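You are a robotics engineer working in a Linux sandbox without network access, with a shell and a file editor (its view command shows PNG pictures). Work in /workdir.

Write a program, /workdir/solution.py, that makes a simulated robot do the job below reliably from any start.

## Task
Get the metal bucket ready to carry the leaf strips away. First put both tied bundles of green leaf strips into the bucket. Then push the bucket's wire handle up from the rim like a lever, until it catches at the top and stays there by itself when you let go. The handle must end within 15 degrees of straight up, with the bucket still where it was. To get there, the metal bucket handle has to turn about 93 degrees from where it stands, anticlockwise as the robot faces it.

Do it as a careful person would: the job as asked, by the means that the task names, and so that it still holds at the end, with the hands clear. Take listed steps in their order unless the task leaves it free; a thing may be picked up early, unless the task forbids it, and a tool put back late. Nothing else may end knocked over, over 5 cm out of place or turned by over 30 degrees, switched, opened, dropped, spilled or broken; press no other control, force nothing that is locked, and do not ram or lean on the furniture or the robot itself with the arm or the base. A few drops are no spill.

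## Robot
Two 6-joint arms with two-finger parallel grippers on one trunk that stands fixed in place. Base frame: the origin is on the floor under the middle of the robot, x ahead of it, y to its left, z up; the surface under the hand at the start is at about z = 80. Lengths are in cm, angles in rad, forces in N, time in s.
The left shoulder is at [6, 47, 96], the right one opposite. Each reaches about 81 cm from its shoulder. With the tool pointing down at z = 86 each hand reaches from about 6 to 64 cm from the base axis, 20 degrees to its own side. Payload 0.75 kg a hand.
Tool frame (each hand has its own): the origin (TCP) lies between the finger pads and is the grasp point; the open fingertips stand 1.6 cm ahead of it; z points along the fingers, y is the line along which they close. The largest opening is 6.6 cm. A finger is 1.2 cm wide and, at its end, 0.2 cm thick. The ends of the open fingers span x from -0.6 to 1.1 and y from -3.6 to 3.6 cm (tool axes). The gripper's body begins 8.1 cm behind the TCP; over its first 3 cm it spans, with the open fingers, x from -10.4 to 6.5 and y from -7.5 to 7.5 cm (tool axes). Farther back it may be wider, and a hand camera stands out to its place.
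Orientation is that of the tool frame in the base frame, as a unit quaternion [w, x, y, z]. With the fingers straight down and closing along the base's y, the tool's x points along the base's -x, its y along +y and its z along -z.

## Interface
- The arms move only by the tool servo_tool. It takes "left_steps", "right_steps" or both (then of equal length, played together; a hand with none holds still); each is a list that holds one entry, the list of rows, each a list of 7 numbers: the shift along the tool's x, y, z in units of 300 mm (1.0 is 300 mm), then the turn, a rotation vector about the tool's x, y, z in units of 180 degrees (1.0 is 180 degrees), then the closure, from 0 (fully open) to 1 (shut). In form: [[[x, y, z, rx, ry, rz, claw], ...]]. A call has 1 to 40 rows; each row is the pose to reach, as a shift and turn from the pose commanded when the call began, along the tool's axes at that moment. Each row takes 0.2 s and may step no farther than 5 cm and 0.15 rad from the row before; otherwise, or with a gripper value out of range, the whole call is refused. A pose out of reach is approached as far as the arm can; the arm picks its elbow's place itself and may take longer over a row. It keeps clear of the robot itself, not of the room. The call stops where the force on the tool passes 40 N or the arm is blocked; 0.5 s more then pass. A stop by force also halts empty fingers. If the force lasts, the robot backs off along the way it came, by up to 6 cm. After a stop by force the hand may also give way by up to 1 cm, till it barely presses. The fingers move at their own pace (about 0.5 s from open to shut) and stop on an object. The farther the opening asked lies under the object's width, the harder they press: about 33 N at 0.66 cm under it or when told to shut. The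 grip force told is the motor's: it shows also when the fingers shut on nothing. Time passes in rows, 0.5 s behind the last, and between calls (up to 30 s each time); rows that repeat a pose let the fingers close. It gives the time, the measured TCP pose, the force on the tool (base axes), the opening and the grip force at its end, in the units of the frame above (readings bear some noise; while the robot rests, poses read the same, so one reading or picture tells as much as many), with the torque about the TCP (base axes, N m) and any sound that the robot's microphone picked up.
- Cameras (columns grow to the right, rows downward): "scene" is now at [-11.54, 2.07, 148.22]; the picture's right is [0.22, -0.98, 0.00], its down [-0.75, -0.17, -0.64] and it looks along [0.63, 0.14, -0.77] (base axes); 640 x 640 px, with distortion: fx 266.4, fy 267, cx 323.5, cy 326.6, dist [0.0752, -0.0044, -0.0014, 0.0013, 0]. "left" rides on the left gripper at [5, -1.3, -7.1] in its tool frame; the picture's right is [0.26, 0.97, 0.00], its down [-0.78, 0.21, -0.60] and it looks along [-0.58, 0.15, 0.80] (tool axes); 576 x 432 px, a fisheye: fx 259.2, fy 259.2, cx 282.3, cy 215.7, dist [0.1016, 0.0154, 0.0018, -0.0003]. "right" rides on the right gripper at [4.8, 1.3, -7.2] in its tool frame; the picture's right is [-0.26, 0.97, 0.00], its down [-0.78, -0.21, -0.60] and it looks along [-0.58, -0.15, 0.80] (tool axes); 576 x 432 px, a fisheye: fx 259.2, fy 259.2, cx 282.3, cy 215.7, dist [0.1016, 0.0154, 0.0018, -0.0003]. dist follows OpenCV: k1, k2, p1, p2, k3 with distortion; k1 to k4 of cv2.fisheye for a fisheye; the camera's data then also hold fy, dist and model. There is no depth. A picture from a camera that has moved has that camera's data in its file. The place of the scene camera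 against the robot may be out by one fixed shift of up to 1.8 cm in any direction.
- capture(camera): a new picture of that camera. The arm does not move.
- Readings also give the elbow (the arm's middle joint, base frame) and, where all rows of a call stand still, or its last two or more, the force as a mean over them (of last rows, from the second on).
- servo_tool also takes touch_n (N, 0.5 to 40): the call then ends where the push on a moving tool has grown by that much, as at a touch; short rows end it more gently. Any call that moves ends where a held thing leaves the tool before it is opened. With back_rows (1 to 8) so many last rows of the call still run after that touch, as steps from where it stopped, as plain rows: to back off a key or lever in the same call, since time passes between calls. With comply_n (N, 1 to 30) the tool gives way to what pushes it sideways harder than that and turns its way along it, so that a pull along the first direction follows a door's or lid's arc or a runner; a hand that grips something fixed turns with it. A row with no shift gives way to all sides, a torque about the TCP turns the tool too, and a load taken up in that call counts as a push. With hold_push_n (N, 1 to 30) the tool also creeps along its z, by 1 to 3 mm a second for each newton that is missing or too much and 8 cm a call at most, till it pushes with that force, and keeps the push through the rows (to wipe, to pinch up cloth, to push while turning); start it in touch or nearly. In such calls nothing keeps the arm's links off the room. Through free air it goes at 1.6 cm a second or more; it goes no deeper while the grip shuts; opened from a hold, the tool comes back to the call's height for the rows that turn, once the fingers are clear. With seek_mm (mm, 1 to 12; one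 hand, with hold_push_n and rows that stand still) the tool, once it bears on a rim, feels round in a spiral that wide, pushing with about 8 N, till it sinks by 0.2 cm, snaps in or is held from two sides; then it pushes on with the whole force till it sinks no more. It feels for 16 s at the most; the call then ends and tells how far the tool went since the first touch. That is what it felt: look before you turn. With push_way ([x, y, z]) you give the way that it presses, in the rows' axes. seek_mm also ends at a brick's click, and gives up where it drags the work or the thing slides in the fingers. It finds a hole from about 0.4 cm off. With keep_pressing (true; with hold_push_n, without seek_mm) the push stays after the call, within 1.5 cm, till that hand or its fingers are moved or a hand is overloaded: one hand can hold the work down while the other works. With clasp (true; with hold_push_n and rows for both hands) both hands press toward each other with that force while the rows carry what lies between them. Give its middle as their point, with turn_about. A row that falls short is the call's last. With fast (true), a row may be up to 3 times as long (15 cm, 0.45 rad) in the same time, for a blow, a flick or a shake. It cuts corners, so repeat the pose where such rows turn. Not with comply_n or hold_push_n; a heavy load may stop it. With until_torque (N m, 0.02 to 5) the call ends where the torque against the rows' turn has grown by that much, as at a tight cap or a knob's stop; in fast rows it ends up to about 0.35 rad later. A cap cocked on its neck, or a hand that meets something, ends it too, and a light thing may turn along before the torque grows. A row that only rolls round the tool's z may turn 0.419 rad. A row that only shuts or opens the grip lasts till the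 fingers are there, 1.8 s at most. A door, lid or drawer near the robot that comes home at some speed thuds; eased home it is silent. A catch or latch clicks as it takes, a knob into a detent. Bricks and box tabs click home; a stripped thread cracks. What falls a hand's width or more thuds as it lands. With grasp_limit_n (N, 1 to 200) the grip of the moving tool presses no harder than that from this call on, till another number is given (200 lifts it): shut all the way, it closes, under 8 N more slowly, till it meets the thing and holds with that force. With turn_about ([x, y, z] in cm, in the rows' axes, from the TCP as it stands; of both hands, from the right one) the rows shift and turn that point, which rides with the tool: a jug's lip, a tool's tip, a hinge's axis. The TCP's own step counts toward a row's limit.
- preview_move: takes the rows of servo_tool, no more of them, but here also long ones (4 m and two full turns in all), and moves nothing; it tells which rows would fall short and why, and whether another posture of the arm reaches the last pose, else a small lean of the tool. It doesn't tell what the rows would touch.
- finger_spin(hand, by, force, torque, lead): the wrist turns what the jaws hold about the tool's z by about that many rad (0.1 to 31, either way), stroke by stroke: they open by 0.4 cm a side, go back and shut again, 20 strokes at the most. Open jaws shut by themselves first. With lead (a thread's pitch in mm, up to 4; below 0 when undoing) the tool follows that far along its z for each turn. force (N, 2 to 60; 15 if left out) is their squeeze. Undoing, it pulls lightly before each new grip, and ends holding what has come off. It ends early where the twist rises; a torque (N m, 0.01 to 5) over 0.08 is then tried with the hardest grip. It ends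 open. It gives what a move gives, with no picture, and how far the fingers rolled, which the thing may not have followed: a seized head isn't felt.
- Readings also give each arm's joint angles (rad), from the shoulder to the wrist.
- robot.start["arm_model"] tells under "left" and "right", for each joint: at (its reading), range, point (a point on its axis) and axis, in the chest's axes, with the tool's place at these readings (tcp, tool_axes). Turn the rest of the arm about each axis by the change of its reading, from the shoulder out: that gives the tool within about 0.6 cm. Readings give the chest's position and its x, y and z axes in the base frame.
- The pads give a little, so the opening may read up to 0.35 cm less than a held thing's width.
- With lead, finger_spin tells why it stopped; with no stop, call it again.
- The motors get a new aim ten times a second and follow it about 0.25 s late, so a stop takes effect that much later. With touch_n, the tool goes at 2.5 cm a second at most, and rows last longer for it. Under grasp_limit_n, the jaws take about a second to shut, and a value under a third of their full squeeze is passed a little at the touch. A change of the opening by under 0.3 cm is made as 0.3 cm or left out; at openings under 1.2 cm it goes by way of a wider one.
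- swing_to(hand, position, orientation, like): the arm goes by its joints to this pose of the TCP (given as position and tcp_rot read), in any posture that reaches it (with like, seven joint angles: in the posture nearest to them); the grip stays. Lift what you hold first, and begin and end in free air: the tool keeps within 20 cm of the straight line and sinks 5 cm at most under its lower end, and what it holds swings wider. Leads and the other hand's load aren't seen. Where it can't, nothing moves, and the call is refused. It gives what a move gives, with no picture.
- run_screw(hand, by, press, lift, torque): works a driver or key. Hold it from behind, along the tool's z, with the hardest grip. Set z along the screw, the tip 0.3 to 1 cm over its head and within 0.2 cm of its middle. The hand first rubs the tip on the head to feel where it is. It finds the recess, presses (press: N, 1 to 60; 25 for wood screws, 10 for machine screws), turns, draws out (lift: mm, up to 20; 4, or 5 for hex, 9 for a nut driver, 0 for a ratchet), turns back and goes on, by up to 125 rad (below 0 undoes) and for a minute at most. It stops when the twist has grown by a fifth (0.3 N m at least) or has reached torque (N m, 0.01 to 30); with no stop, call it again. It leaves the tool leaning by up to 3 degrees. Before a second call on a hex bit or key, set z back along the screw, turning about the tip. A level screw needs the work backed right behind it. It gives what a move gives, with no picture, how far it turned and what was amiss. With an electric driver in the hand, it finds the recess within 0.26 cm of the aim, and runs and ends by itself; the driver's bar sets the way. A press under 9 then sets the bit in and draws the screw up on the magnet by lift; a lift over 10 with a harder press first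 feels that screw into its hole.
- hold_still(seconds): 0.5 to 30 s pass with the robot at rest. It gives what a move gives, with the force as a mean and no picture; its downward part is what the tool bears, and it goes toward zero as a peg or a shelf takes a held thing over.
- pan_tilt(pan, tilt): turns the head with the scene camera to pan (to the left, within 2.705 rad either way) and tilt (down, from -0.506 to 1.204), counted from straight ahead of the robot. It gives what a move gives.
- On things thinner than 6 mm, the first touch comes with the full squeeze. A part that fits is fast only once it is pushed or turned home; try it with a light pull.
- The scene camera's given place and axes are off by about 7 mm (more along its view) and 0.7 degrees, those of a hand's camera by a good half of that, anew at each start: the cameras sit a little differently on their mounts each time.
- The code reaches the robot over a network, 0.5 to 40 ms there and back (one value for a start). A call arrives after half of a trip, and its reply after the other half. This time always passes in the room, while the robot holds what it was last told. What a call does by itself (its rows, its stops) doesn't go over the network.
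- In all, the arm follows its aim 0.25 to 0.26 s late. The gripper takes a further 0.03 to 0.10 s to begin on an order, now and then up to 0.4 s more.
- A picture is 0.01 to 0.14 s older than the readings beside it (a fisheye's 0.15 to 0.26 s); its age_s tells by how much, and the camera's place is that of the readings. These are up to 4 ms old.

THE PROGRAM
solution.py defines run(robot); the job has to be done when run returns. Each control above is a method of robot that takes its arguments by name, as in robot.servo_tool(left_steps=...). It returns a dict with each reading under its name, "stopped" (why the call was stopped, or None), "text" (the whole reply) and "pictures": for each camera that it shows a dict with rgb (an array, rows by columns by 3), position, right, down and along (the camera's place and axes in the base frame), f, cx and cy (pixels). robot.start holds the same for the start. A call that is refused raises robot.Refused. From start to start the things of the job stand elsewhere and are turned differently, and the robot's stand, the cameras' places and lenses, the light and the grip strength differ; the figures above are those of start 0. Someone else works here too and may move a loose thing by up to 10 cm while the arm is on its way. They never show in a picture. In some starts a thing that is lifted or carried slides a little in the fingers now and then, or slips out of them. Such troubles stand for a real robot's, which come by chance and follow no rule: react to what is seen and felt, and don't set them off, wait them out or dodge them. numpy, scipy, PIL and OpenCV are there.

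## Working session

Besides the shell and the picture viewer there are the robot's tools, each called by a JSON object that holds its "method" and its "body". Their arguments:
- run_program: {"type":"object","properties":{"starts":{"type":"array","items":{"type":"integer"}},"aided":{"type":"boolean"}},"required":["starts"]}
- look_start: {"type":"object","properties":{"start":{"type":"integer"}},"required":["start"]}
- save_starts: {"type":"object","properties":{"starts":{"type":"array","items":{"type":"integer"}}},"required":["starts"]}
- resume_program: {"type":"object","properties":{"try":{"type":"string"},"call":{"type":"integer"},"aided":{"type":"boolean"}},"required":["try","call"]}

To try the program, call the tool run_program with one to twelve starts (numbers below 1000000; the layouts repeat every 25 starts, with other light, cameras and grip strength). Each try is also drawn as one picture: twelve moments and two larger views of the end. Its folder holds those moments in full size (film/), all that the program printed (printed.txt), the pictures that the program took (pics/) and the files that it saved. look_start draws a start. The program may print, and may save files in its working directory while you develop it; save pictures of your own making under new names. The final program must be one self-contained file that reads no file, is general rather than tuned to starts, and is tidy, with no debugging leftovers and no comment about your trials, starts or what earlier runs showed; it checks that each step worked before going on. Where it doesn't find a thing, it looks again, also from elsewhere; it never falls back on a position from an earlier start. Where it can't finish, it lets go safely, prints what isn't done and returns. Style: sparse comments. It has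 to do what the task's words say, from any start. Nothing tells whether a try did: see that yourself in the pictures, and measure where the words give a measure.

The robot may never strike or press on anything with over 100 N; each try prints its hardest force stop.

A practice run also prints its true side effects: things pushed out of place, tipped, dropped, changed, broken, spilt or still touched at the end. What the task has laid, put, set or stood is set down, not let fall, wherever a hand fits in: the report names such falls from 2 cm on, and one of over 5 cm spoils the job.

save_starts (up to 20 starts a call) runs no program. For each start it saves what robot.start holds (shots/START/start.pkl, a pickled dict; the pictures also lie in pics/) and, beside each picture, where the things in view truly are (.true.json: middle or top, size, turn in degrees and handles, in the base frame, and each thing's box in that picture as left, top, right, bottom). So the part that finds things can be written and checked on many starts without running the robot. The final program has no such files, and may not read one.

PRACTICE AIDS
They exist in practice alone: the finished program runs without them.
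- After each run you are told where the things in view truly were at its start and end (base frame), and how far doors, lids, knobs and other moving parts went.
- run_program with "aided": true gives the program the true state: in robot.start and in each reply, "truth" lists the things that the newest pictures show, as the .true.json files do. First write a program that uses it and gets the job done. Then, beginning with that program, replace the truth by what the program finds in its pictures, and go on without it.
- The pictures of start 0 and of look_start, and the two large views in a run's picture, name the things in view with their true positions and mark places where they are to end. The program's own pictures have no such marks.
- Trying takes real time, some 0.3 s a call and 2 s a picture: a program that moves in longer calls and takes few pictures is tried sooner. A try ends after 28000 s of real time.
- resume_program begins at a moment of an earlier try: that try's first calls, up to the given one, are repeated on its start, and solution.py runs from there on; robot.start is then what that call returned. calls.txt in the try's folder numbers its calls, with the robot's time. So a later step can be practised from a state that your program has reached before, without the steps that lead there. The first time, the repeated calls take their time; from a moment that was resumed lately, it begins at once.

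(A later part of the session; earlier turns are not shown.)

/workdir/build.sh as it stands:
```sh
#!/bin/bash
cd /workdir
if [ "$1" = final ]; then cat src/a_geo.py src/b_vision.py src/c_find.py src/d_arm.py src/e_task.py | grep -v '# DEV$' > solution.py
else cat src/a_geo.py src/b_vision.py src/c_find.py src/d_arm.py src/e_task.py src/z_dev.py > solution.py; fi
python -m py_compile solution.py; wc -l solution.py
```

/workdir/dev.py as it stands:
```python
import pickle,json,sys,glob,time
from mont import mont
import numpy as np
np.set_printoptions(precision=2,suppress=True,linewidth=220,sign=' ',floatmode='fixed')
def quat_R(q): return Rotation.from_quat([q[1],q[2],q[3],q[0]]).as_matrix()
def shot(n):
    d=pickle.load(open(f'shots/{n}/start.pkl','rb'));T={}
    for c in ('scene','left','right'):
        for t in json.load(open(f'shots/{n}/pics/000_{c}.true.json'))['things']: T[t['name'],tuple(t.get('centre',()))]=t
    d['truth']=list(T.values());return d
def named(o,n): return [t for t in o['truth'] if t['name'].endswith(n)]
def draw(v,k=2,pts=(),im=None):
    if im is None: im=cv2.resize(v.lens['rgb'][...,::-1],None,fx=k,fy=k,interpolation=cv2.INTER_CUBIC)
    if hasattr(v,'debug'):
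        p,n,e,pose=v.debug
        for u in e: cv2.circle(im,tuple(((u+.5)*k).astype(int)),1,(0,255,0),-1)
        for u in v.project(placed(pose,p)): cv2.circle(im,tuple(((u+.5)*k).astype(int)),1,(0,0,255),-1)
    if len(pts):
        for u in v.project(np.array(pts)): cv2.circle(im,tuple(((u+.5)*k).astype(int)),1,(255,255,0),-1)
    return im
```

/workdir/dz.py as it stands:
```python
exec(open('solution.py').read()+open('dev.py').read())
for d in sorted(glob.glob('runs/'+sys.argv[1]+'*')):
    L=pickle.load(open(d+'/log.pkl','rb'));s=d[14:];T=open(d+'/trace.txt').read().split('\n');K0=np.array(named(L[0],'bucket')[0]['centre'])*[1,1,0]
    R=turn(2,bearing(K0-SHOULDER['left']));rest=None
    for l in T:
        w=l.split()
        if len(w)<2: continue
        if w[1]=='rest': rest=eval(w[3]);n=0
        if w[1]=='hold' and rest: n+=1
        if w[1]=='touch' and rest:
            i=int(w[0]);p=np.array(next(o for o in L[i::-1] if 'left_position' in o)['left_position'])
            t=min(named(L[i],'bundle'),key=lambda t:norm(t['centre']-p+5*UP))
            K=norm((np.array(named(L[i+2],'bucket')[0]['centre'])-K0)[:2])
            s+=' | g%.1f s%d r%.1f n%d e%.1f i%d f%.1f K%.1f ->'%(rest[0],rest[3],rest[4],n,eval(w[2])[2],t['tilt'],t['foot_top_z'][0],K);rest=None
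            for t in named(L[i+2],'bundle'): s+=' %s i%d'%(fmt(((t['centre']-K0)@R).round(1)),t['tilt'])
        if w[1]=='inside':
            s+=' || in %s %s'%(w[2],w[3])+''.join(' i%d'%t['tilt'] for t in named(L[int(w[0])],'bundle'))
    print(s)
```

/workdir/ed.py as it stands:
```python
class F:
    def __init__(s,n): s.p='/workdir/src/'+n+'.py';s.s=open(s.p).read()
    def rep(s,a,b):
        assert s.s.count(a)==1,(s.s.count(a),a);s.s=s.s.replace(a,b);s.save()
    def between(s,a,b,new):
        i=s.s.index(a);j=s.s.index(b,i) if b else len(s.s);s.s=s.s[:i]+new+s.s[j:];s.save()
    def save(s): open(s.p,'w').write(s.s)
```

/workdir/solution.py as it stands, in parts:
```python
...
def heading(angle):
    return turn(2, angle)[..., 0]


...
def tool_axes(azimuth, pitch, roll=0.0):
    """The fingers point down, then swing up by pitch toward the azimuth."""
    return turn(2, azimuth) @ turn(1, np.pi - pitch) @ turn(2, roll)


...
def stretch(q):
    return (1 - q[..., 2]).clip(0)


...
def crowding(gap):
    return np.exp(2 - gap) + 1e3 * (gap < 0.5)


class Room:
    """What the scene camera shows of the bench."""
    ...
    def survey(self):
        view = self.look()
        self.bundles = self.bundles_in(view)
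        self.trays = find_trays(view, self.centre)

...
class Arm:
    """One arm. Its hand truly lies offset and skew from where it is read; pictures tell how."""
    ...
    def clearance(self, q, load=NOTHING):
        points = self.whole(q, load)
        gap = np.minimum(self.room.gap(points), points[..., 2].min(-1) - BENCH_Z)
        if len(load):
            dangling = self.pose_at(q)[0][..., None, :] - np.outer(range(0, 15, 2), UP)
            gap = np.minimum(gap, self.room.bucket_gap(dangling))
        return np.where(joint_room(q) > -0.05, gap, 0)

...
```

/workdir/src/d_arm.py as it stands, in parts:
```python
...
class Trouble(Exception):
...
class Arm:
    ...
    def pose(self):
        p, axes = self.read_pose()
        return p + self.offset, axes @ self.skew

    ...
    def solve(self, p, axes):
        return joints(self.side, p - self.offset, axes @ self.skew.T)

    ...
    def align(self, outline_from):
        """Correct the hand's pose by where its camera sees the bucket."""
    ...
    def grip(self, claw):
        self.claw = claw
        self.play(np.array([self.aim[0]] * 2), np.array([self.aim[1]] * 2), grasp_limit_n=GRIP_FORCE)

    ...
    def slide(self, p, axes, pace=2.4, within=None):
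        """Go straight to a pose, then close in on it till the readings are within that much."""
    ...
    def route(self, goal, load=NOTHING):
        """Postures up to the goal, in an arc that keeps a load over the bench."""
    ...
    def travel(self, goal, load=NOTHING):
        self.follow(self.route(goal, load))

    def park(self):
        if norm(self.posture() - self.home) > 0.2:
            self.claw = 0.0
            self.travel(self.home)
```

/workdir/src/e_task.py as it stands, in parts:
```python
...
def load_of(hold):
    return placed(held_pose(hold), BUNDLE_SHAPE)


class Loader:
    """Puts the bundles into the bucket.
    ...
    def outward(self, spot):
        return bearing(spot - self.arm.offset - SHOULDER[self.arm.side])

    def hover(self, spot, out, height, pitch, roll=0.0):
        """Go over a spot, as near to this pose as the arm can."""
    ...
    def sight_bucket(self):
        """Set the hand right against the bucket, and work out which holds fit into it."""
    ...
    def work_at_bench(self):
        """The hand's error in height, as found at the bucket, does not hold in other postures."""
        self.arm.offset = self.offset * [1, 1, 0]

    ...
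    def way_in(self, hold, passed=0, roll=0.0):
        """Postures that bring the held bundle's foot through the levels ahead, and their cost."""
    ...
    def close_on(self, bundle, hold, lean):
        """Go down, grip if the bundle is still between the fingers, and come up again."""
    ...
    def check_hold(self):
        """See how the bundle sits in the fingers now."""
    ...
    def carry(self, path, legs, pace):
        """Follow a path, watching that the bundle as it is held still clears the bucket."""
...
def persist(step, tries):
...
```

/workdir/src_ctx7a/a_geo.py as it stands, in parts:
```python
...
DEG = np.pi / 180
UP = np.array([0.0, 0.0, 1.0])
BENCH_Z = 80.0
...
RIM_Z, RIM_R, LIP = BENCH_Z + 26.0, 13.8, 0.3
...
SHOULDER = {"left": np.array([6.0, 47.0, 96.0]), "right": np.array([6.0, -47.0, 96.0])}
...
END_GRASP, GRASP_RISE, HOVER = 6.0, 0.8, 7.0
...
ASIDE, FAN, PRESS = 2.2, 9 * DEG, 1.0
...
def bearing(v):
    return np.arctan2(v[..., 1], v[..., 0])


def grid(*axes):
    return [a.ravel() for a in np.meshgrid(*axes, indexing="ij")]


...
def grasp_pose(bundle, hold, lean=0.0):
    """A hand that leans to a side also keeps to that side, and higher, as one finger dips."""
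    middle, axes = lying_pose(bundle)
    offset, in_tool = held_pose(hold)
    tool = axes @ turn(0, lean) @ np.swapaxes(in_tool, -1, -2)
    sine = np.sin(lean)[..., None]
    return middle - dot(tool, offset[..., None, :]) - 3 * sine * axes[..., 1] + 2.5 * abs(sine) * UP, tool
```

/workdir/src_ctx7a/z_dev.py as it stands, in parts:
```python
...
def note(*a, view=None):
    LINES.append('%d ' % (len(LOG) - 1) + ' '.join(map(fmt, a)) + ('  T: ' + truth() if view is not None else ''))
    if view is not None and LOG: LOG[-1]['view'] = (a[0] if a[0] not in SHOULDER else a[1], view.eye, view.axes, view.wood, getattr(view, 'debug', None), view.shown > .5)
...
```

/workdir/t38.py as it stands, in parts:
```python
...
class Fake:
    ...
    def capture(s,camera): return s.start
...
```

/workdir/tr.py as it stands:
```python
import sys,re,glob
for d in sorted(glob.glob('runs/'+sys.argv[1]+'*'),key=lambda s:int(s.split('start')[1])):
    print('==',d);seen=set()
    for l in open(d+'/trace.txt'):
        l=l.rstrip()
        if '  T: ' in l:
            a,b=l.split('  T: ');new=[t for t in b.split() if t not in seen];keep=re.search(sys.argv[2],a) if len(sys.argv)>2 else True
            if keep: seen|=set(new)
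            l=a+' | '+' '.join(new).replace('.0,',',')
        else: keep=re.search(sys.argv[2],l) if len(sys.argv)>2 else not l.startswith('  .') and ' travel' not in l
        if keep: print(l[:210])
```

```bash
cd /workdir && cp src_ctx7a/d_arm.py src_ctx7a/e_task.py src/ && grep -h " holds " runs/03[0125]*/trace.txt | python -c "
import sys
print(sorted(round(min(eval(l.split()[2])),1) for l in sys.stdin))" && PYTHONPATH=. python - <<'E'
from ed import F
e=F('e_task')
e.between('''    The hand does not fit down''','''    def hover(self''','''    The hand does not fit down to the bucket's floor. So it holds a bundle by one end and stands
    it on the other, where it will lean against the far wall. The hand on the bundles' side picks
    them up; if the bucket is too far from it, the other hand places them.
    """

    def __init__(self, picker, helper):
        self.arm = self.picker = self.placer = picker
        self.helper, self.room = helper, picker.room
        self.laid = self.slipped_in = self.misses = 0
        self.hold, self.offsets = None, {}
        self.sighted = self.end_holds = self.hold_costs = self.cost_allowed = None

''')
e.rep('''        arm, azimuth = self.arm, self.outward(spot)''','''        arm, azimuth = self.arm, self.arm.outward(spot)''')
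e.between('''    def sight_bucket(self):''','''        self.cost_allowed = 1.2''','''    def sight_bucket(self):
        """Set the hand right against the bucket."""
        for out, height in ((-7, 11), (-12, 12), (-3, 14)):
            self.hover(self.room.centre, out, height, 20 * DEG)
            if self.arm.align(lip_outline):
                self.offsets[self.arm] = self.arm.offset
                return
        raise Trouble("the hand camera does not find the bucket's rim")

    def use(self, arm):
        if arm is not self.arm:
            self.arm.park()
        self.arm = arm

    def choose_holds(self):
        """Work out which hand places the bundles, and which holds fit into the bucket."""
        holds = np.stack(grid([END_GRASP, END_GRASP + 0.3], GRASP_RISE, np.arange(25, 41, 5) * DEG), -1)
        for self.placer in (self.picker, self.helper):
            self.use(self.placer)
            self.sight_bucket()
            costs = np.array([self.way_in(hold)[1] for hold in holds])
            note("holds", costs)  # DEV
            if costs.min() < 6:
                break
        self.sighted = self.room.centre
''')
e.rep('''self.arm.offset = self.offset * [1, 1, 0]''','''self.arm.offset = self.offsets[self.arm] * [1, 1, 0]''')
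e.rep('''        arm, room, side = self.arm, self.room, (-1) ** self.laid
        azimuth = self.outward(room.centre) + side * FAN''','''        arm, room, side = self.placer, self.room, (-1) ** self.laid
        azimuth = arm.outward(room.centre) + side * FAN''')
e.rep('''    def close_on(self, bundle, hold, lean):''','''    def close_on(self, bundle, hold, lean, giver=None):''')
e.rep('''            self.hold = np.r_[((arm.pose()[0] - middle) @ frame)[::2], hold[2]]
            arm.grip(1.0)
            if not arm.holds():
                arm.grip(0.0)
''','''            taken = np.r_[((arm.pose()[0] - middle) @ frame)[::2], hold[2]]
            arm.grip(1.0)
            if not arm.holds():
                arm.grip(0.0)
                return False
            self.hold = taken
            if giver:
                giver.withdraw()
''')
e.rep('''    def set_down(self):
        """Lay the held bundle on a free part of the bench, where it can be taken by its end."""
''','''    def hand_over(self, taker):
        """Hold the bundle out level. The other hand takes its free end as if off a raised bench."""
        giver, rise = self.arm, (RIM_Z + 5 - BENCH_Z) * UP
        bundle = np.array([self.room.centre[0] - 3, 0, bearing(SHOULDER[giver.side] - SHOULDER[taker.side])])
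        p, axes = grasp_pose(bundle, self.hold)
        self.carry(giver.route(giver.solve(p + rise, axes), load_of(self.hold)), 2, 2.4)
        p, axes = grasp_pose(bundle, self.hold)
        giver.slide(p + rise, axes, within=0.4)
        bundle, hold = bundle + np.pi * UP, self.end_holds[self.hold_costs.argmin()]
        p, axes = grasp_pose(bundle, hold)
        taker.offset = self.offsets[taker]
        taker.travel(taker.solve(p + rise + HOVER * UP, axes))
        self.arm, taker.offset = taker, taker.offset - rise
        try:
            self.close_on(bundle, hold, 0.0, giver)
        finally:
            taker.offset = self.offsets[taker]
            self.arm, idle = (giver, taker) if giver.holds() else (taker, giver)
            idle.park()
        if not taker.holds():
            raise Trouble("the other hand did not get hold of the bundle")

    def set_down(self):
        """Lay the held bundle on a free part of the bench, where it can be taken by its end."""
        if self.arm is not self.picker:
            self.hand_over(self.picker)
''')
e.rep('''        arm.offset = self.offset
        self.check_hold()''','''        arm.offset = self.offsets[arm]
        self.check_hold()''')
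e.rep('''            self.set_down()
            return
        planned''','''            self.set_down()
            return
        if arm is not self.placer:
            self.hand_over(self.placer)
            return
        planned''')
e.rep('''        self.arm.claw = 0.0
        self.hover(self.room.centre, 1, 8''','''        self.use(self.placer)
        self.hover(self.room.centre, 1, 8''')
e.rep('''        arm, room = self.arm, self.room
        for x, y in ((10, 18)''','''        self.use(self.picker)
        arm, room = self.arm, self.room
        for x, y in ((10, 18)''')
e.rep('''        arm, room = self.arm, self.room
        self.work_at_bench()
        room.bundles = others''','''        self.use(self.picker)
        arm, room = self.arm, self.room
        self.work_at_bench()
        room.bundles = others''')
e.rep('''                self.sight_bucket()
            if self.laid''','''                self.choose_holds()
            if self.laid''')
e.rep('''Loader(arms["left"])''','''Loader(arms["left"], arms["right"])''')
e.rep('persist(loader.step, 18)','persist(loader.step, 20)')
e=F('d_arm')
e.rep('''    def opening(self):''','''    def outward(self, spot):
        return bearing(spot - self.offset - SHOULDER[self.side])

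    def opening(self):''')
e.rep('''    def place(self, q, point):''','''    def withdraw(self):
        self.grip(0.0)
        p, axes = self.pose()
        self.slide(p - HOVER * axes[:, 2], axes)

    def place(self, q, point):''')
E
./build.sh; grep -n "self.offset\b" src/e_task.py; grep -n "self.outward" src/e_task.py
```

```text
[1.5, 1.5, 1.5, 1.5, 1.5, 1.5, 1.5, 1.5, 1.5, 1.5, 1.5, 1.5, 1.5, 1.5, 1.6, 1.7, 1.7, 1.7, 1.7, 1.7, 1.7, 1.7, 1.7, 1.7, 2.1, 2.2, 2.3, 3.5, 3.6, 8.3, 8.4, 8.8, 12.7]
1360 solution.py
```

{"method": "run_program", "body": {"starts": [314,214], "aided": true}}

```text
start 314: the program ran to its end; ended at 239 s after 119 calls; force stops 0; side effects: none; picture: runs/036_start314/film.png
truly, at the start (base frame, cm): fresh strip bundle middle [38.8, 31.1, 81.3], turned 174.0 degrees; metal bucket middle [41.0, -12.0, 93.0], turned 0.0 degrees; fresh strip bundle middle [42.9, 12.6, 81.3], turned -174.0 degrees; metal bucket handle middle [41.0, -21.3, 103.5], turned to 93.0 degrees (shut 93.0, open -93.0); part of a fresh leaf strip middle [57.2, -42.3, 80.4], turned to -3.8 degrees (shut 0.0, open 45.0)
truly, at the end (base frame, cm): fresh strip bundle middle [42.9, -6.1, 88.0], turned -129.0 degrees; metal bucket middle [41.0, -11.9, 93.0], turned 0.0 degrees; fresh strip bundle middle [46.9, -10.1, 87.9], turned -144.0 degrees; metal bucket handle middle [41.0, -11.9, 113.3], turned to -0.5 degrees (shut 93.0, open -93.0); part of a fresh leaf strip middle [57.2, -42.3, 80.4], turned to -3.8 degrees (shut 0.0, open 45.0)
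truly, parts that move: metal bucket handle turns from 93 (shut) to -93 (open) degrees: 93 at the start, -0.5 to 93 on the way, -0.5 at the end; part of a fresh leaf strip turns from 0 (shut) to 45 (open) degrees: -3.8 at the start, -3.8 to 0 on the way, -3.8 at the end; part of a fresh leaf strip turns from 0 (shut) to 45 (open) degrees: -0 at the start, -0 to -0 on the way, -0 at the end; part of a fresh leaf strip turns from 0 (shut) to 45 (open) degrees: 0 at the start, 0 to 0 on the way, 0 at the end; left bench drawer slides from 0 (shut) to 320 (open) mm: 0 at the start, 0 to 0 on the way, 0 at the end; middle bench drawer slides from 0 (shut) to 320 (open) mm: 0 at the start, 0 to 0 on the way, 0 at the end; part of a fresh leaf strip turns from 0 (shut) to 45 (open) degrees: -3.2 at the start, -3.2 to -3.2 on the way, -3.2 at the end; part of a fresh leaf strip turns from 0 (shut) to 45 (open) degrees: -3.8 at the start, -3.8 to -3.8 on the way, -3.8 at the end
Done: both bundles are in the bucket and its handle stands upright.

start 214: the program ran to its end; ended at 281 s after 145 calls; force stops 0; side effects: none; picture: runs/036_start214/film.png
truly, at the start (base frame, cm): fresh strip bundle middle [38.8, 31.1, 81.3], turned 174.0 degrees; metal bucket middle [41.0, -12.0, 93.0], turned 0.0 degrees; fresh strip bundle middle [42.9, 12.6, 81.3], turned -174.0 degrees; metal bucket handle middle [41.0, -21.3, 103.5], turned to 93.0 degrees (shut 93.0, open -93.0); part of a fresh leaf strip middle [57.2, -42.3, 80.4], turned to -3.8 degrees (shut 0.0, open 45.0)
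truly, at the end (base frame, cm): fresh strip bundle middle [42.0, -5.5, 88.0], turned -123.0 degrees; metal bucket middle [41.1, -11.9, 93.0], turned 0.0 degrees; fresh strip bundle middle [46.6, -9.2, 87.9], turned -142.0 degrees; metal bucket handle middle [41.1, -11.7, 113.3], turned to -1.2 degrees (shut 93.0, open -93.0); part of a fresh leaf strip middle [57.2, -42.3, 80.4], turned to -3.8 degrees (shut 0.0, open 45.0)
truly, parts that move: metal bucket handle turns from 93 (shut) to -93 (open) degrees: 93 at the start, -1.2 to 93 on the way, -1.2 at the end; part of a fresh leaf strip turns from 0 (shut) to 45 (open) degrees: -3.8 at the start, -3.8 to 0 on the way, -3.8 at the end; left bench drawer slides from 0 (shut) to 320 (open) mm: 0 at the start, 0 to 0 on the way, 0 at the end; middle bench drawer slides from 0 (shut) to 320 (open) mm: 0 at the start, 0 to 0 on the way, 0 at the end; part of a fresh leaf strip turns from 0 (shut) to 45 (open) degrees: 0 at the start, 0 to 0 on the way, 0 at the end; part of a fresh leaf strip turns from 0 (shut) to 45 (open) degrees: -3.2 at the start, -3.2 to -3.2 on the way, -3.2 at the end; part of a fresh leaf strip turns from 0 (shut) to 45 (open) degrees: -3.8 at the start, -3.8 to -3.8 on the way, -3.8 at the end; part of a fresh leaf strip turns from 0 (shut) to 45 (open) degrees: -3.8 at the start, -3.8 to -3.8 on the way, -3.8 at the end
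Done: both bundles are in the bucket and its handle stands upright.
```

```bash
cd /workdir; python tr.py 036_start314 '.' | awk '{n=($1=="."?$2:$1)} n>=21 && n<=52' | cut -c1-150 | sed 's/K\[41,-12[^]]*\]//; s/q \[[^]]*\] lead \[[^]]*\]//'; python tr.py 036 'measure' | grep -E ',11[0-9]\.[0-9]' | cut -c1-130
```

```text
  . 21 t56.9 l goal [38.9,5.8,113.6] err [-0.12,-0.05,-0.01]  F [-15.6,15.5,-14.9]
21 right travel 1.0 lack 0.0 gap 10.19
  . 22 t61.9 r goal [38.9,-6.0,120.1] err [0.14,-0.14,-0.29]  F [-14.6,-15.5,-13.5]
  . 23 t63.4 r goal [38.9,-6.0,85.6] err [0.14,0.19,-1.09]  F [16.8,16.3,12.3]
  . 24 t64.5 r goal [38.9,-6.0,85.6] err [0.03,0.19,-0.41]  F [13.9,14.8,9.0]
25 measure [39.36,-0.13] [273.89,-0.03,-0.05] [0.04,0.02] 0.96 | b[38.4,1.5,113,92,3,111.6]
  . 26 t66.4 r goal [39.8,-6.1,82.1] err [0.18,0.1,-0.45]  F [-4.2,-3.1,0.2]
  . 27 t67.6 r goal [39.8,-6.1,82.1] err [0.2,-0.12,0.16]  F [0.5,-0.2,-8.7]
28 measure [39.7,-0.3] [273.65,-0.07,0.04] [0.15,0.05] 0.92 | 
  . 31 t71.9 l goal [38.8,9.1,119.8] err [0.01,-0.09,0.05]  F [-16.8,13.8,-17.5]
  . 32 t73.8 r goal [39.9,-6.2,89.1] err [0.03,0.16,-0.33]  F [-18.0,-14.7,-16.2]
32 left travel 1.0 lack 0.0 gap 14.9
  . 33 t78.4 l goal [30.9,45.9,115.1] err [0.1,-0.13,0.09]  F [12.1,-1.5,10.1]
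  . 34 t80.1 r goal [38.4,-7.5,125.5] err [-0.08,-0.11,0.17]  F [5.8,5.4,1.4]
35 hold [5.95,0.96,40.0] [6.05,1.17,42.15] 3.33 | b[37,0.2,125.9,92,6,123.8]
35 way in 1.59 [1.9,6.0,36.0,78.15,4.47,1.65]
35 right travel 1.0 lack 0.0 gap 8.35
  . 36 t87.4 r goal [40.4,-11.9,125.1] err [-0.26,-0.04,0.36]  F [15.0,13.0,14.6]
37 hold [6.05,1.17,42.15] [6.02,1.26,40.94] 3.33 | b[38.6,-11,119.1,-111,84,111.0]
38 scene [41.94,-13.59,1.05] [0.74,0.84]
  . 39 t90.3 r goal [41.0,-11.1,114.8] err [0.04,-0.13,0.04]  F [2.1,1.2,7.0]
40 hold [6.02,1.26,40.94] [6.02,1.38,39.16] 3.33 | b[38.9,-11.2,108.7,-117,74,100.6]
  . 41 t92.7 r goal [41.9,-9.8,106.4] err [0.01,-0.09,-0.03]  F [-1.0,-1.8,1.8]
42 hold [6.02,1.38,39.16] [6.01,1.42,38.83] 3.32 | b[39.3,-10.4,100.4,-119,68,92.4]
  . 43 t95.0 r goal [43.4,-7.8,98.2] err [0.16,-0.15,-0.0]  F [12.9,15.1,-0.7]
44 hold [6.01,1.42,38.83] [6.05,1.28,40.94] 3.32 | b[41,-7.9,92.1,-116,74,83.9]
44 rest 1.5 [2.09,5.5,38.0,78.94,4.66,1.7]
  . 45 t96.5 r goal [43.4,-7.8,98.2] err [0.12,-0.02,-0.02]  F [12.9,14.9,-0.5]
  . 46 t98.6 r goal [43.4,-7.8,93.7] err [0.43,0.12,0.97]  F [5.4,5.9,11.4]
47 hold [6.05,1.28,40.94] [6.11,1.26,38.97] 3.26 | b[41.2,-7.4,88.5,-116,75,80.4]
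48 touch [0.43,0.12,0.97] | 
  . 49 t100.3 r goal [43.4,-7.8,93.4] err [0.16,-0.12,-0.08]  F [2.2,0.9,5.2]
50 after | b[43,-6.2,88,-129,59,80.4]
  . 51 t103.3 r goal [42.6,-8.9,112.9] err [-0.02,-0.06,0.28]  F [1.7,-0.6,-7.6]
51 right travel 1.0 lack 0.0 gap 6.31
  . 52 t107.8 r goal [31.3,-48.2,116.0] err [0.01,0.25,-0.03]  F [-8.9,1.3,-11.8]
50 measure [38.18,-0.17] [272.16,-0.08,-0.01] [-0.06,-0.03] 0.96 | b[37.9,0.2,112.2,91,1,110.7]
94 measure [38.09,0.11] [271.92,-0.03,-0.0] [-0.07,-0.04] 0.9 | b[37.9,0.5,112,91,2,110.4]
25 measure [39.36,-0.13] [273.89,-0.03,-0.05] [0.04,0.02] 0.96 | b[38.4,1.5,113,92,3,111.6]
70 measure [39.14,-0.38] [272.51,-0.23,-0.04] [0.02,0.0] 0.9 | b[38.2,1.2,112.9,91,4,111.1]
```

View /workdir/runs/036_start314/film.png

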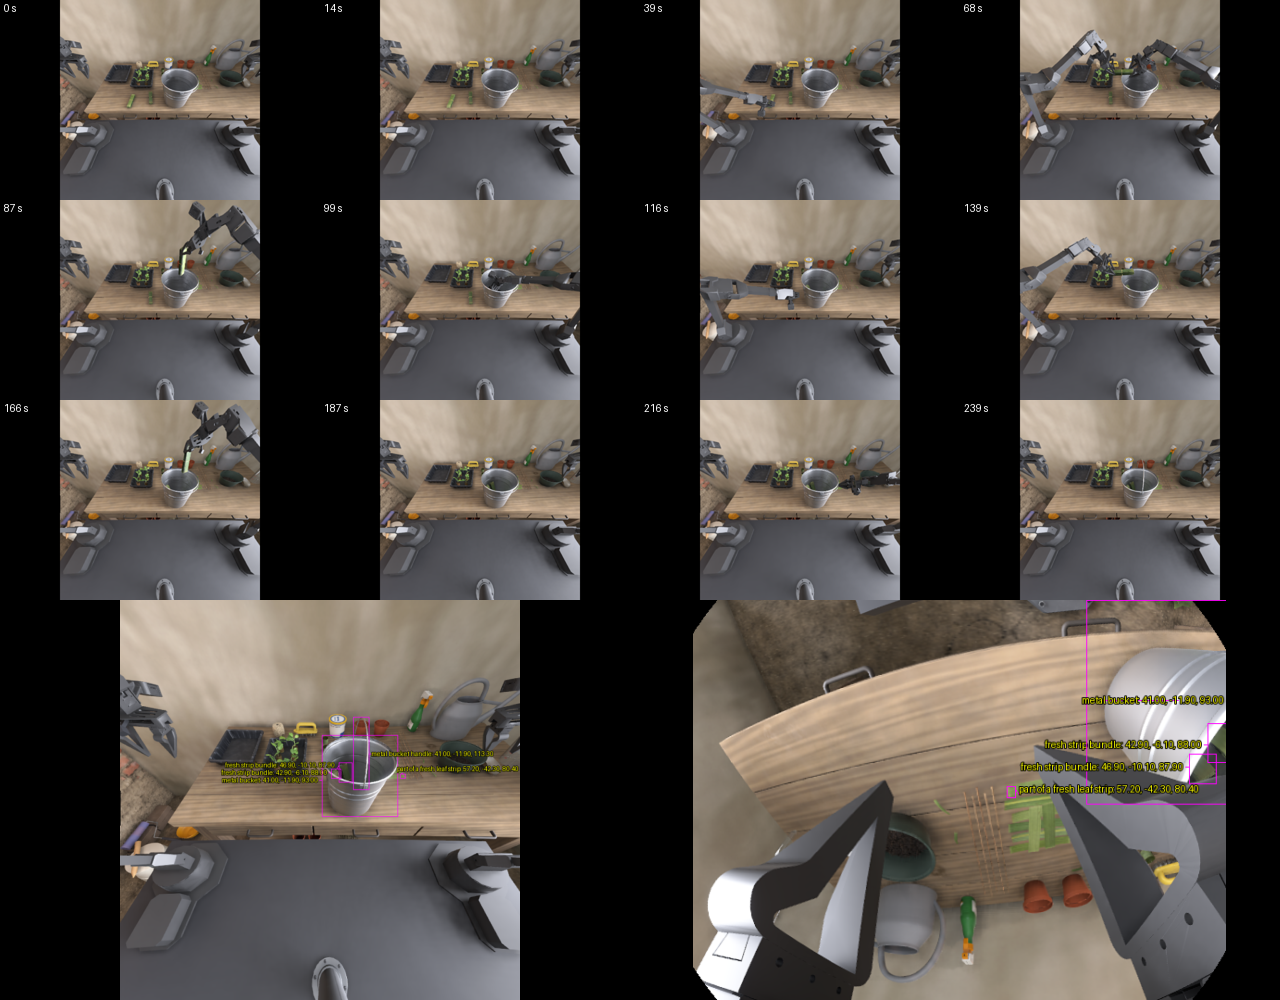

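```bash
cd /workdir && python - <<'E'
import glob,cv2,numpy as np
for d in sorted(glob.glob('runs/03[1235-6]*')):
    im=cv2.imread(d+'/film.png')[600:].astype(int)
    g=(im[...,1]>200)&(im[...,0]<70)&(im[...,2]<70)
    print(d[5:].replace('start',''),g[:,:640].sum(),g[:,640:].sum(),end=' | ')
E
echo; grep -o '"name": "[^"]*goal[^}]*' -r start0/pics/*.json shots/0/pics/*.json shots/14/pics/*.json | cut -c1-250; python -c "
import json;d=json.load(open('/workdir/shots/14/pics/000_scene.true.json'));print({k:(v if k!='things' else len(v)) for k,v in d.items()})"
```

```text
031_204 15 59 | 031_212 15 53 | 031_214 13 59 | 031_222 8 44 | 031_223 9 36 | 031_89 14 64 | 032_300 13 38 | 032_301 14 37 | 032_302 14 42 | 032_303 13 55 | 032_305 13 52 | 032_306 14 51 | 032_307 12 34 | 032_308 13 39 | 032_309 13 44 | 032_310 14 43 | 032_311 13 45 | 032_313 15 55 | 033_300 0 0 | 033_301 0 0 | 033_305 0 0 | 033_306 0 0 | 033_307 12 43 | 033_308 0 0 | 033_310 0 0 | 035_304 15 35 | 035_312 11 51 | 035_314 10 59 | 035_315 13 45 | 035_316 14 42 | 035_317 15 42 | 035_318 12 36 | 035_319 16 38 | 035_320 14 39 | 035_321 14 42 | 035_324 14 49 | 036_214 0 0 | 036_314 0 0 | 
{'time_s': 0.0, 'things': 5}
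```

```bash
cd /workdir && ls runs/035_start304/film | head -20; python - <<'E'
import glob,cv2,numpy as np
ims=[cv2.resize(cv2.imread('runs/'+d+'/film.png')[690:850,200:540],None,fx=2.2,fy=2.2,interpolation=cv2.INTER_CUBIC) for d in ('035_start304','035_start314','036_start214','033_start310')]
cv2.imwrite('v/a.png',np.vstack([np.hstack(ims[:2]),np.hstack(ims[2:])]))
E
```

```text
00_0s.png
01_15s.png
02_28s.png
03_40s.png
04_54s.png
05_68s.png
06_80s.png
07_93s.png
08_102s.png
09_120s.png
10_135s.png
11_149s.png
```

View /workdir/v/a.png

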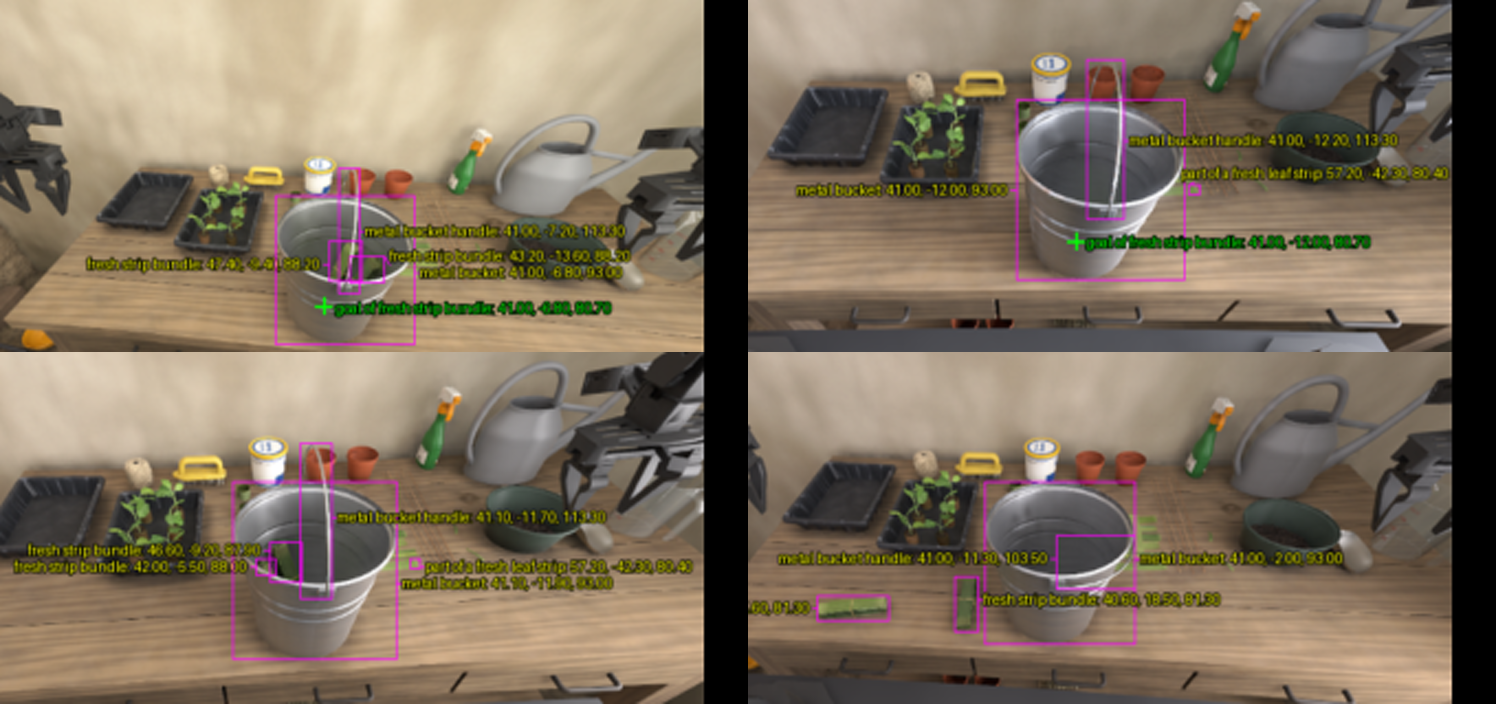

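```bash
cd /workdir && python tr.py 036 'inside|holds' | cut -c1-100; cat > src/f_inject.py <<'E'

_full = _run
def _run(robot):
    xs = sorted(round(t['centre'][0], 1) for t in robot.start['truth'] if t['name'].endswith('bundle'))
    case = {38.8: 'far', 44.3: 'back', 41.7: 'force'}[xs[0]]
    note('CASE', str(case))
    wi = Loader.way_in
    if case == 'far':
        room = Room(robot); room.survey(); arm = Arm(robot, room, 'left'); arm.claw = 1.0
        az = arm.outward(room.centre); axes = tool_axes(az, 50 * DEG, np.pi - 0.25)
        at = lambda r, z: (room.centre - r * heading(az) + z * UP, axes)
        arm.travel(arm.solve(*at(20, 92))); arm.slide(*at(15, 87)); arm.slide(*at(7.5, 87), pace=0.6); arm.slide(*at(20, 92)); arm.park()
        robot.start = dict(arm.reading, pictures={c: robot.capture(camera=c)['pictures'][c] for c in ('scene', 'left', 'right')})
    else:
        n = [0]
        def way_in(s, hold, *a):
            path, cost = wi(s, hold, *a)
            if case == 'back' and s.arm is s.helper and s.arm.holds() and not n[0]: n[0] = 1; cost = 99
            return path, cost + 10 * (s.placer is s.picker)
        Loader.way_in = way_in
    _full(robot)
E
./build.sh; cat src/f_inject.py >> solution.py
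```

```text
== runs/036_start214
3 holds [16.49,11.56,10.85,8.82,14.53,10.77,9.08,8.55]
6 holds [4.48,2.33,1.79,1.46,3.78,2.58,1.71,1.67]
123 inside 69.25 [10.25,12.02] 0.76 | b[42,-5.6,88,-124,61,80.4] K[41,-12,93,0,0,80.0] b[46.5,-9.3,8
== runs/036_start314
3 holds [22.67,16.45,13.35,12.11,17.9,13.02,12.85,12.26]
6 holds [4.48,2.34,1.79,1.46,4.13,2.58,1.71,1.67]
99 inside 72.5 [10.25,12.02] 0.81 | b[43,-6.2,88,-129,59,80.4] K[41,-12,93,0,0,80.0] b[46.9,-10.1,87
1360 solution.py
```

{"method": "run_program", "body": {"starts": [339,329,337], "aided": true}}

```text
start 339: the program crashed; ended at 0 s after 1 calls; force stops 0; side effects: none; picture: runs/037_start339/film.png
truly, at the start (base frame, cm): fresh strip bundle middle [38.8, 31.1, 81.3], turned 174.0 degrees; metal bucket middle [41.0, -12.0, 93.0], turned 0.0 degrees; fresh strip bundle middle [42.9, 12.6, 81.3], turned -174.0 degrees; metal bucket handle middle [41.0, -21.3, 103.5], turned to 93.0 degrees (shut 93.0, open -93.0); part of a fresh leaf strip middle [57.2, -42.3, 80.4], turned to -3.8 degrees (shut 0.0, open 45.0)
truly, at the end (base frame, cm): fresh strip bundle middle [38.8, 31.1, 81.3], turned 174.0 degrees; metal bucket middle [41.0, -12.0, 93.0], turned 0.0 degrees; fresh strip bundle middle [42.9, 12.6, 81.3], turned -174.0 degrees; metal bucket handle middle [41.0, -21.3, 103.5], turned to 93.0 degrees (shut 93.0, open -93.0); part of a fresh leaf strip middle [57.2, -42.3, 80.4], turned to -3.8 degrees (shut 0.0, open 45.0)
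truly, parts that move: metal bucket handle turns from 93 (shut) to -93 (open) degrees: 93 at the start, 93 to 93 on the way, 93 at the end; part of a fresh leaf strip turns from 0 (shut) to 45 (open) degrees: -3.8 at the start, -3.8 to -3.8 on the way, -3.8 at the end
Traceback (most recent call last):
  File "solution.py", line 1358, in run
    try: _run(Spy(robot))
         ~~~~^^^^^^^^^^^^
  File "solution.py", line 1372, in _run
    arm.travel(arm.solve(*at(20, 92))); arm.slide(*at(15, 87)); arm.slide(*at(7.5, 87), pace=0.6); arm.slide(*at(20, 92)); arm.park()
    ~~~~~~~~~~^^^^^^^^^^^^^^^^^^^^^^^^
  File "solution.py", line 765, in travel
    self.follow(self.route(goal, load))
                ~~~~~~~~~~^^^^^^^^^^^^
  File "solution.py", line 761, in route
    raise Trouble("there is no clear way for the arm")
<run_path>.Trouble: there is no clear way for the arm

start 329: the program ran to its end; ended at 68 s after 34 calls; force stops 0; side effects: none; picture: runs/037_start329/film.png
truly, at the start (base frame, cm): fresh strip bundle middle [44.3, 35.5, 81.3], turned 28.0 degrees; metal bucket middle [41.0, -7.0, 93.0], turned 0.0 degrees; fresh strip bundle middle [44.3, 19.7, 81.3], turned 170.0 degrees; metal bucket handle middle [41.0, -16.3, 103.5], turned to 93.0 degrees (shut 93.0, open -93.0)
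truly, at the end (base frame, cm): fresh strip bundle middle [43.3, 45.2, 81.3], turned 39.0 degrees; metal bucket middle [41.0, -7.0, 93.0], turned 0.0 degrees; fresh strip bundle middle [44.3, 19.7, 81.3], turned 170.0 degrees; metal bucket handle middle [41.0, -16.3, 103.5], turned to 93.0 degrees (shut 93.0, open -93.0)
truly, parts that move: metal bucket handle turns from 93 (shut) to -93 (open) degrees: 93 at the start, 93 to 93 on the way, 93 at the end; part of a fresh leaf strip turns from 0 (shut) to 45 (open) degrees: -0 at the start, -0 to -0 on the way, -0 at the end; left bench drawer slides from 0 (shut) to 320 (open) mm: 0 at the start, 0 to 0 on the way, 0 at the end
Setback: there is no clear way for the arm
Setback: there is no clear way for the arm
Setback: there is no clear way for the arm
Setback: there is no clear way for the arm
Setback: there is no clear way for the arm
Not done: the bundles are not both in the bucket, and the handle has not been raised.

start 337: the program ran to its end; ended at 260 s after 134 calls; force stops 0; side effects: none; picture: runs/037_start337/film.png
truly, at the start (base frame, cm): fresh strip bundle middle [47.2, 33.3, 81.3], turned -16.0 degrees; metal bucket middle [46.0, -2.0, 93.0], turned 0.0 degrees; fresh strip bundle middle [41.7, 23.0, 81.3], turned -170.0 degrees; metal bucket handle middle [46.0, -11.3, 103.5], turned to 93.0 degrees (shut 93.0, open -93.0)
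truly, at the end (base frame, cm): fresh strip bundle middle [47.8, 5.5, 88.3], turned 60.0 degrees; metal bucket middle [46.2, -1.7, 93.0], turned 1.0 degrees; fresh strip bundle middle [52.4, 1.3, 88.2], turned -147.0 degrees; metal bucket handle middle [46.2, -1.5, 113.3], turned to -1.2 degrees (shut 93.0, open -93.0)
truly, parts that move: metal bucket handle turns from 93 (shut) to -93 (open) degrees: 93 at the start, -1.2 to 93 on the way, -1.2 at the end; left bench drawer slides from 0 (shut) to 320 (open) mm: 0 at the start, 0 to 0 on the way, 0 at the end; part of a fresh leaf strip turns from 0 (shut) to 45 (open) degrees: -0 at the start, -0 to -0 on the way, -0 at the end; part of a fresh leaf strip turns from 0 (shut) to 45 (open) degrees: 0 at the start, 0 to 0 on the way, 0 at the end; part of a fresh leaf strip turns from 0 (shut) to 45 (open) degrees: 0 at the start, 0 to 0 on the way, 0 at the end; part of a fresh leaf strip turns from 0 (shut) to 45 (open) degrees: 0 at the start, 0 to 0 on the way, 0 at the end; part of a fresh leaf strip turns from 0 (shut) to 45 (open) degrees: -3.2 at the start, -3.2 to -3.2 on the way, -3.2 at the end; part of a fresh leaf strip turns from 0 (shut) to 45 (open) degrees: -0 at the start, -0 to -0 on the way, -0 at the end
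Done: both bundles are in the bucket and its handle stands upright.
```

```bash
cd /workdir && PYTHONPATH=. python - <<'E'
from ed import F
e=F('e_task')
e.between('''        bundle = np.array([self.room.centre[0] - 3, 0,''','''        self.arm, taker.offset = taker''','''        taker.offset, hold = self.offsets[taker], self.end_holds[self.hold_costs.argmin()]

        def raised(spot, held):
            p, axes = grasp_pose(spot, held)
            return p + rise, axes

        spots = np.stack(grid(self.room.centre[0] - np.arange(0, 19, 3), range(-10, 11, 2),
                              bearing(SHOULDER[giver.side] - SHOULDER[taker.side])), -1)
        cost = -0.1 * spots[:, 0]
        for arm, end, held in ((giver, 0, self.hold), (taker, np.pi, hold)):
            p, axes = raised(spots + end * UP, held)
            cost += (crowding(arm.clearance(arm.solve(p, axes), load_of(held)) - 1)
                     + 10 * stretch(arm.solve(p + HOVER * UP, axes)))
        spot = spots[cost.argmin()]
        note("hand over", spot, cost.min() + 0.1 * self.room.centre[0])  # DEV
        self.carry(giver.route(giver.solve(*raised(spot, self.hold)), load_of(self.hold)), 2, 2.4)
        giver.slide(*raised(spot, self.hold), within=0.4)
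        p, axes = raised(spot + np.pi * UP, hold)
        taker.travel(taker.solve(p + HOVER * UP, axes))
''')
e.rep('self.close_on(bundle, hold, 0.0, giver)','self.close_on(spot + np.pi * UP, hold, 0.0, giver)')
E
sed -i 's/arm.travel(arm.solve(\*at(20, 92)))/arm.travel(arm.solve(*at(20, 99)))/; s/arm.slide(\*at(15, 87)); arm.slide(\*at(7.5, 87), pace=0.6); arm.slide(\*at(20, 92))/arm.slide(*at(15.5, 90)); arm.slide(*at(7.5, 90), pace=0.6); arm.slide(*at(20, 99))/; s/44.3: .back., 41.7/44.3: "back", 41.7/' src/f_inject.py; ./build.sh; cat src/f_inject.py >> solution.py
```

```text
1370 solution.py
```

{"method": "run_program", "body": {"starts": [339,329], "aided": true}}

```text
start 339: the program crashed; ended at 0 s after 1 calls; force stops 0; side effects: none; picture: runs/038_start339/film.png
truly, at the start (base frame, cm): fresh strip bundle middle [38.8, 31.1, 81.3], turned 174.0 degrees; metal bucket middle [41.0, -12.0, 93.0], turned 0.0 degrees; fresh strip bundle middle [42.9, 12.6, 81.3], turned -174.0 degrees; metal bucket handle middle [41.0, -21.3, 103.5], turned to 93.0 degrees (shut 93.0, open -93.0); part of a fresh leaf strip middle [57.2, -42.3, 80.4], turned to -3.8 degrees (shut 0.0, open 45.0)
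truly, at the end (base frame, cm): fresh strip bundle middle [38.8, 31.1, 81.3], turned 174.0 degrees; metal bucket middle [41.0, -12.0, 93.0], turned 0.0 degrees; fresh strip bundle middle [42.9, 12.6, 81.3], turned -174.0 degrees; metal bucket handle middle [41.0, -21.3, 103.5], turned to 93.0 degrees (shut 93.0, open -93.0); part of a fresh leaf strip middle [57.2, -42.3, 80.4], turned to -3.8 degrees (shut 0.0, open 45.0)
truly, parts that move: metal bucket handle turns from 93 (shut) to -93 (open) degrees: 93 at the start, 93 to 93 on the way, 93 at the end; part of a fresh leaf strip turns from 0 (shut) to 45 (open) degrees: -3.8 at the start, -3.8 to -3.8 on the way, -3.8 at the end
Traceback (most recent call last):
  File "solution.py", line 1368, in run
    try: _run(Spy(robot))
         ~~~~^^^^^^^^^^^^
  File "solution.py", line 1382, in _run
    arm.travel(arm.solve(*at(20, 99))); arm.slide(*at(15.5, 90)); arm.slide(*at(7.5, 90), pace=0.6); arm.slide(*at(20, 99)); arm.park()
    ~~~~~~~~~~^^^^^^^^^^^^^^^^^^^^^^^^
  File "solution.py", line 765, in travel
    self.follow(self.route(goal, load))
                ~~~~~~~~~~^^^^^^^^^^^^
  File "solution.py", line 761, in route
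    raise Trouble("there is no clear way for the arm")
<run_path>.Trouble: there is no clear way for the arm

start 329: the program ran to its end; ended at 321 s after 171 calls; force stops 0; side effects: none; picture: runs/038_start329/film.png
truly, at the start (base frame, cm): fresh strip bundle middle [44.3, 35.5, 81.3], turned 28.0 degrees; metal bucket middle [41.0, -7.0, 93.0], turned 0.0 degrees; fresh strip bundle middle [44.3, 19.7, 81.3], turned 170.0 degrees; metal bucket handle middle [41.0, -16.3, 103.5], turned to 93.0 degrees (shut 93.0, open -93.0)
truly, at the end (base frame, cm): fresh strip bundle middle [38.4, -0.4, 88.4], turned 149.0 degrees; metal bucket middle [40.9, -6.6, 93.0], turned -1.0 degrees; fresh strip bundle middle [47.6, -4.5, 88.2], turned -140.0 degrees; metal bucket handle middle [40.9, -7.0, 113.3], turned to 2.2 degrees (shut 93.0, open -93.0)
truly, parts that move: metal bucket handle turns from 93 (shut) to -93 (open) degrees: 93 at the start, 2.2 to 93 on the way, 2.2 at the end; part of a fresh leaf strip turns from 0 (shut) to 45 (open) degrees: -0 at the start, -0 to -0 on the way, 0 at the end; left bench drawer slides from 0 (shut) to 320 (open) mm: 0 at the start, 0 to 0 on the way, 0 at the end; part of a fresh leaf strip turns from 0 (shut) to 45 (open) degrees: 0 at the start, 0 to 0 on the way, 0 at the end; middle bench drawer slides from 0 (shut) to 320 (open) mm: 0 at the start, 0 to 0 on the way, 0 at the end; part of a fresh leaf strip turns from 0 (shut) to 45 (open) degrees: 0 at the start, 0 to 0 on the way, 0 at the end; part of a fresh leaf strip turns from 0 (shut) to 45 (open) degrees: 0 at the start, 0 to 0 on the way, 0 at the end; part of a fresh leaf strip turns from 0 (shut) to 45 (open)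 degrees: -3.2 at the start, -3.2 to -3.2 on the way, -3.2 at the end
Done: both bundles are in the bucket and its handle stands upright.
```

```bash
cd /workdir && python tr.py 038 'hand over|holds|PRINT|inside|!!|set down' | cut -c1-110;  python dz.py 038 | sed 's/\[-[0-9.,-]*81.3\] i0//g'
```

```text
== runs/038_start329
3 holds [21.07,17.26,15.04,13.85,21.1,17.72,15.6,12.67]
6 holds [5.11,3.17,1.79,1.46,4.59,2.92,1.75,1.67]
16 hand over [23.58,6.0,1.57] 1.94
33 hand over [23.58,6.0,-1.57] 1.95
49 set down 2.21 [43.58,41.42,80.0]
67 hand over [23.57,6.0,1.57] 1.94
110 hand over [23.57,6.0,1.57] 1.94
149 inside 47.75 [8.55,15.44] 0.71 | b[38.3,-0.8,88.4,150,90,80.4] K[41,-7,93,0,0,80.0] b[47.6,-4.7,88.2,-140,
171 PRINT Done: both bundles are in the bucket and its handle stands upright.
== runs/038_start339
329 | g1.9 s79 r4.6 n1 e0.9 i0 f80.0 K0.0 -> [-3.5,3.0,88.5] i88  | g1.9 s79 r4.4 n1 e0.9 i90 f80.4 K0.0 -> [-6.7,1.1,88.4] i90 [1.7,6.7,88.2] i65 || in 47.75 [8.55,15.44] i90 i65
339
```

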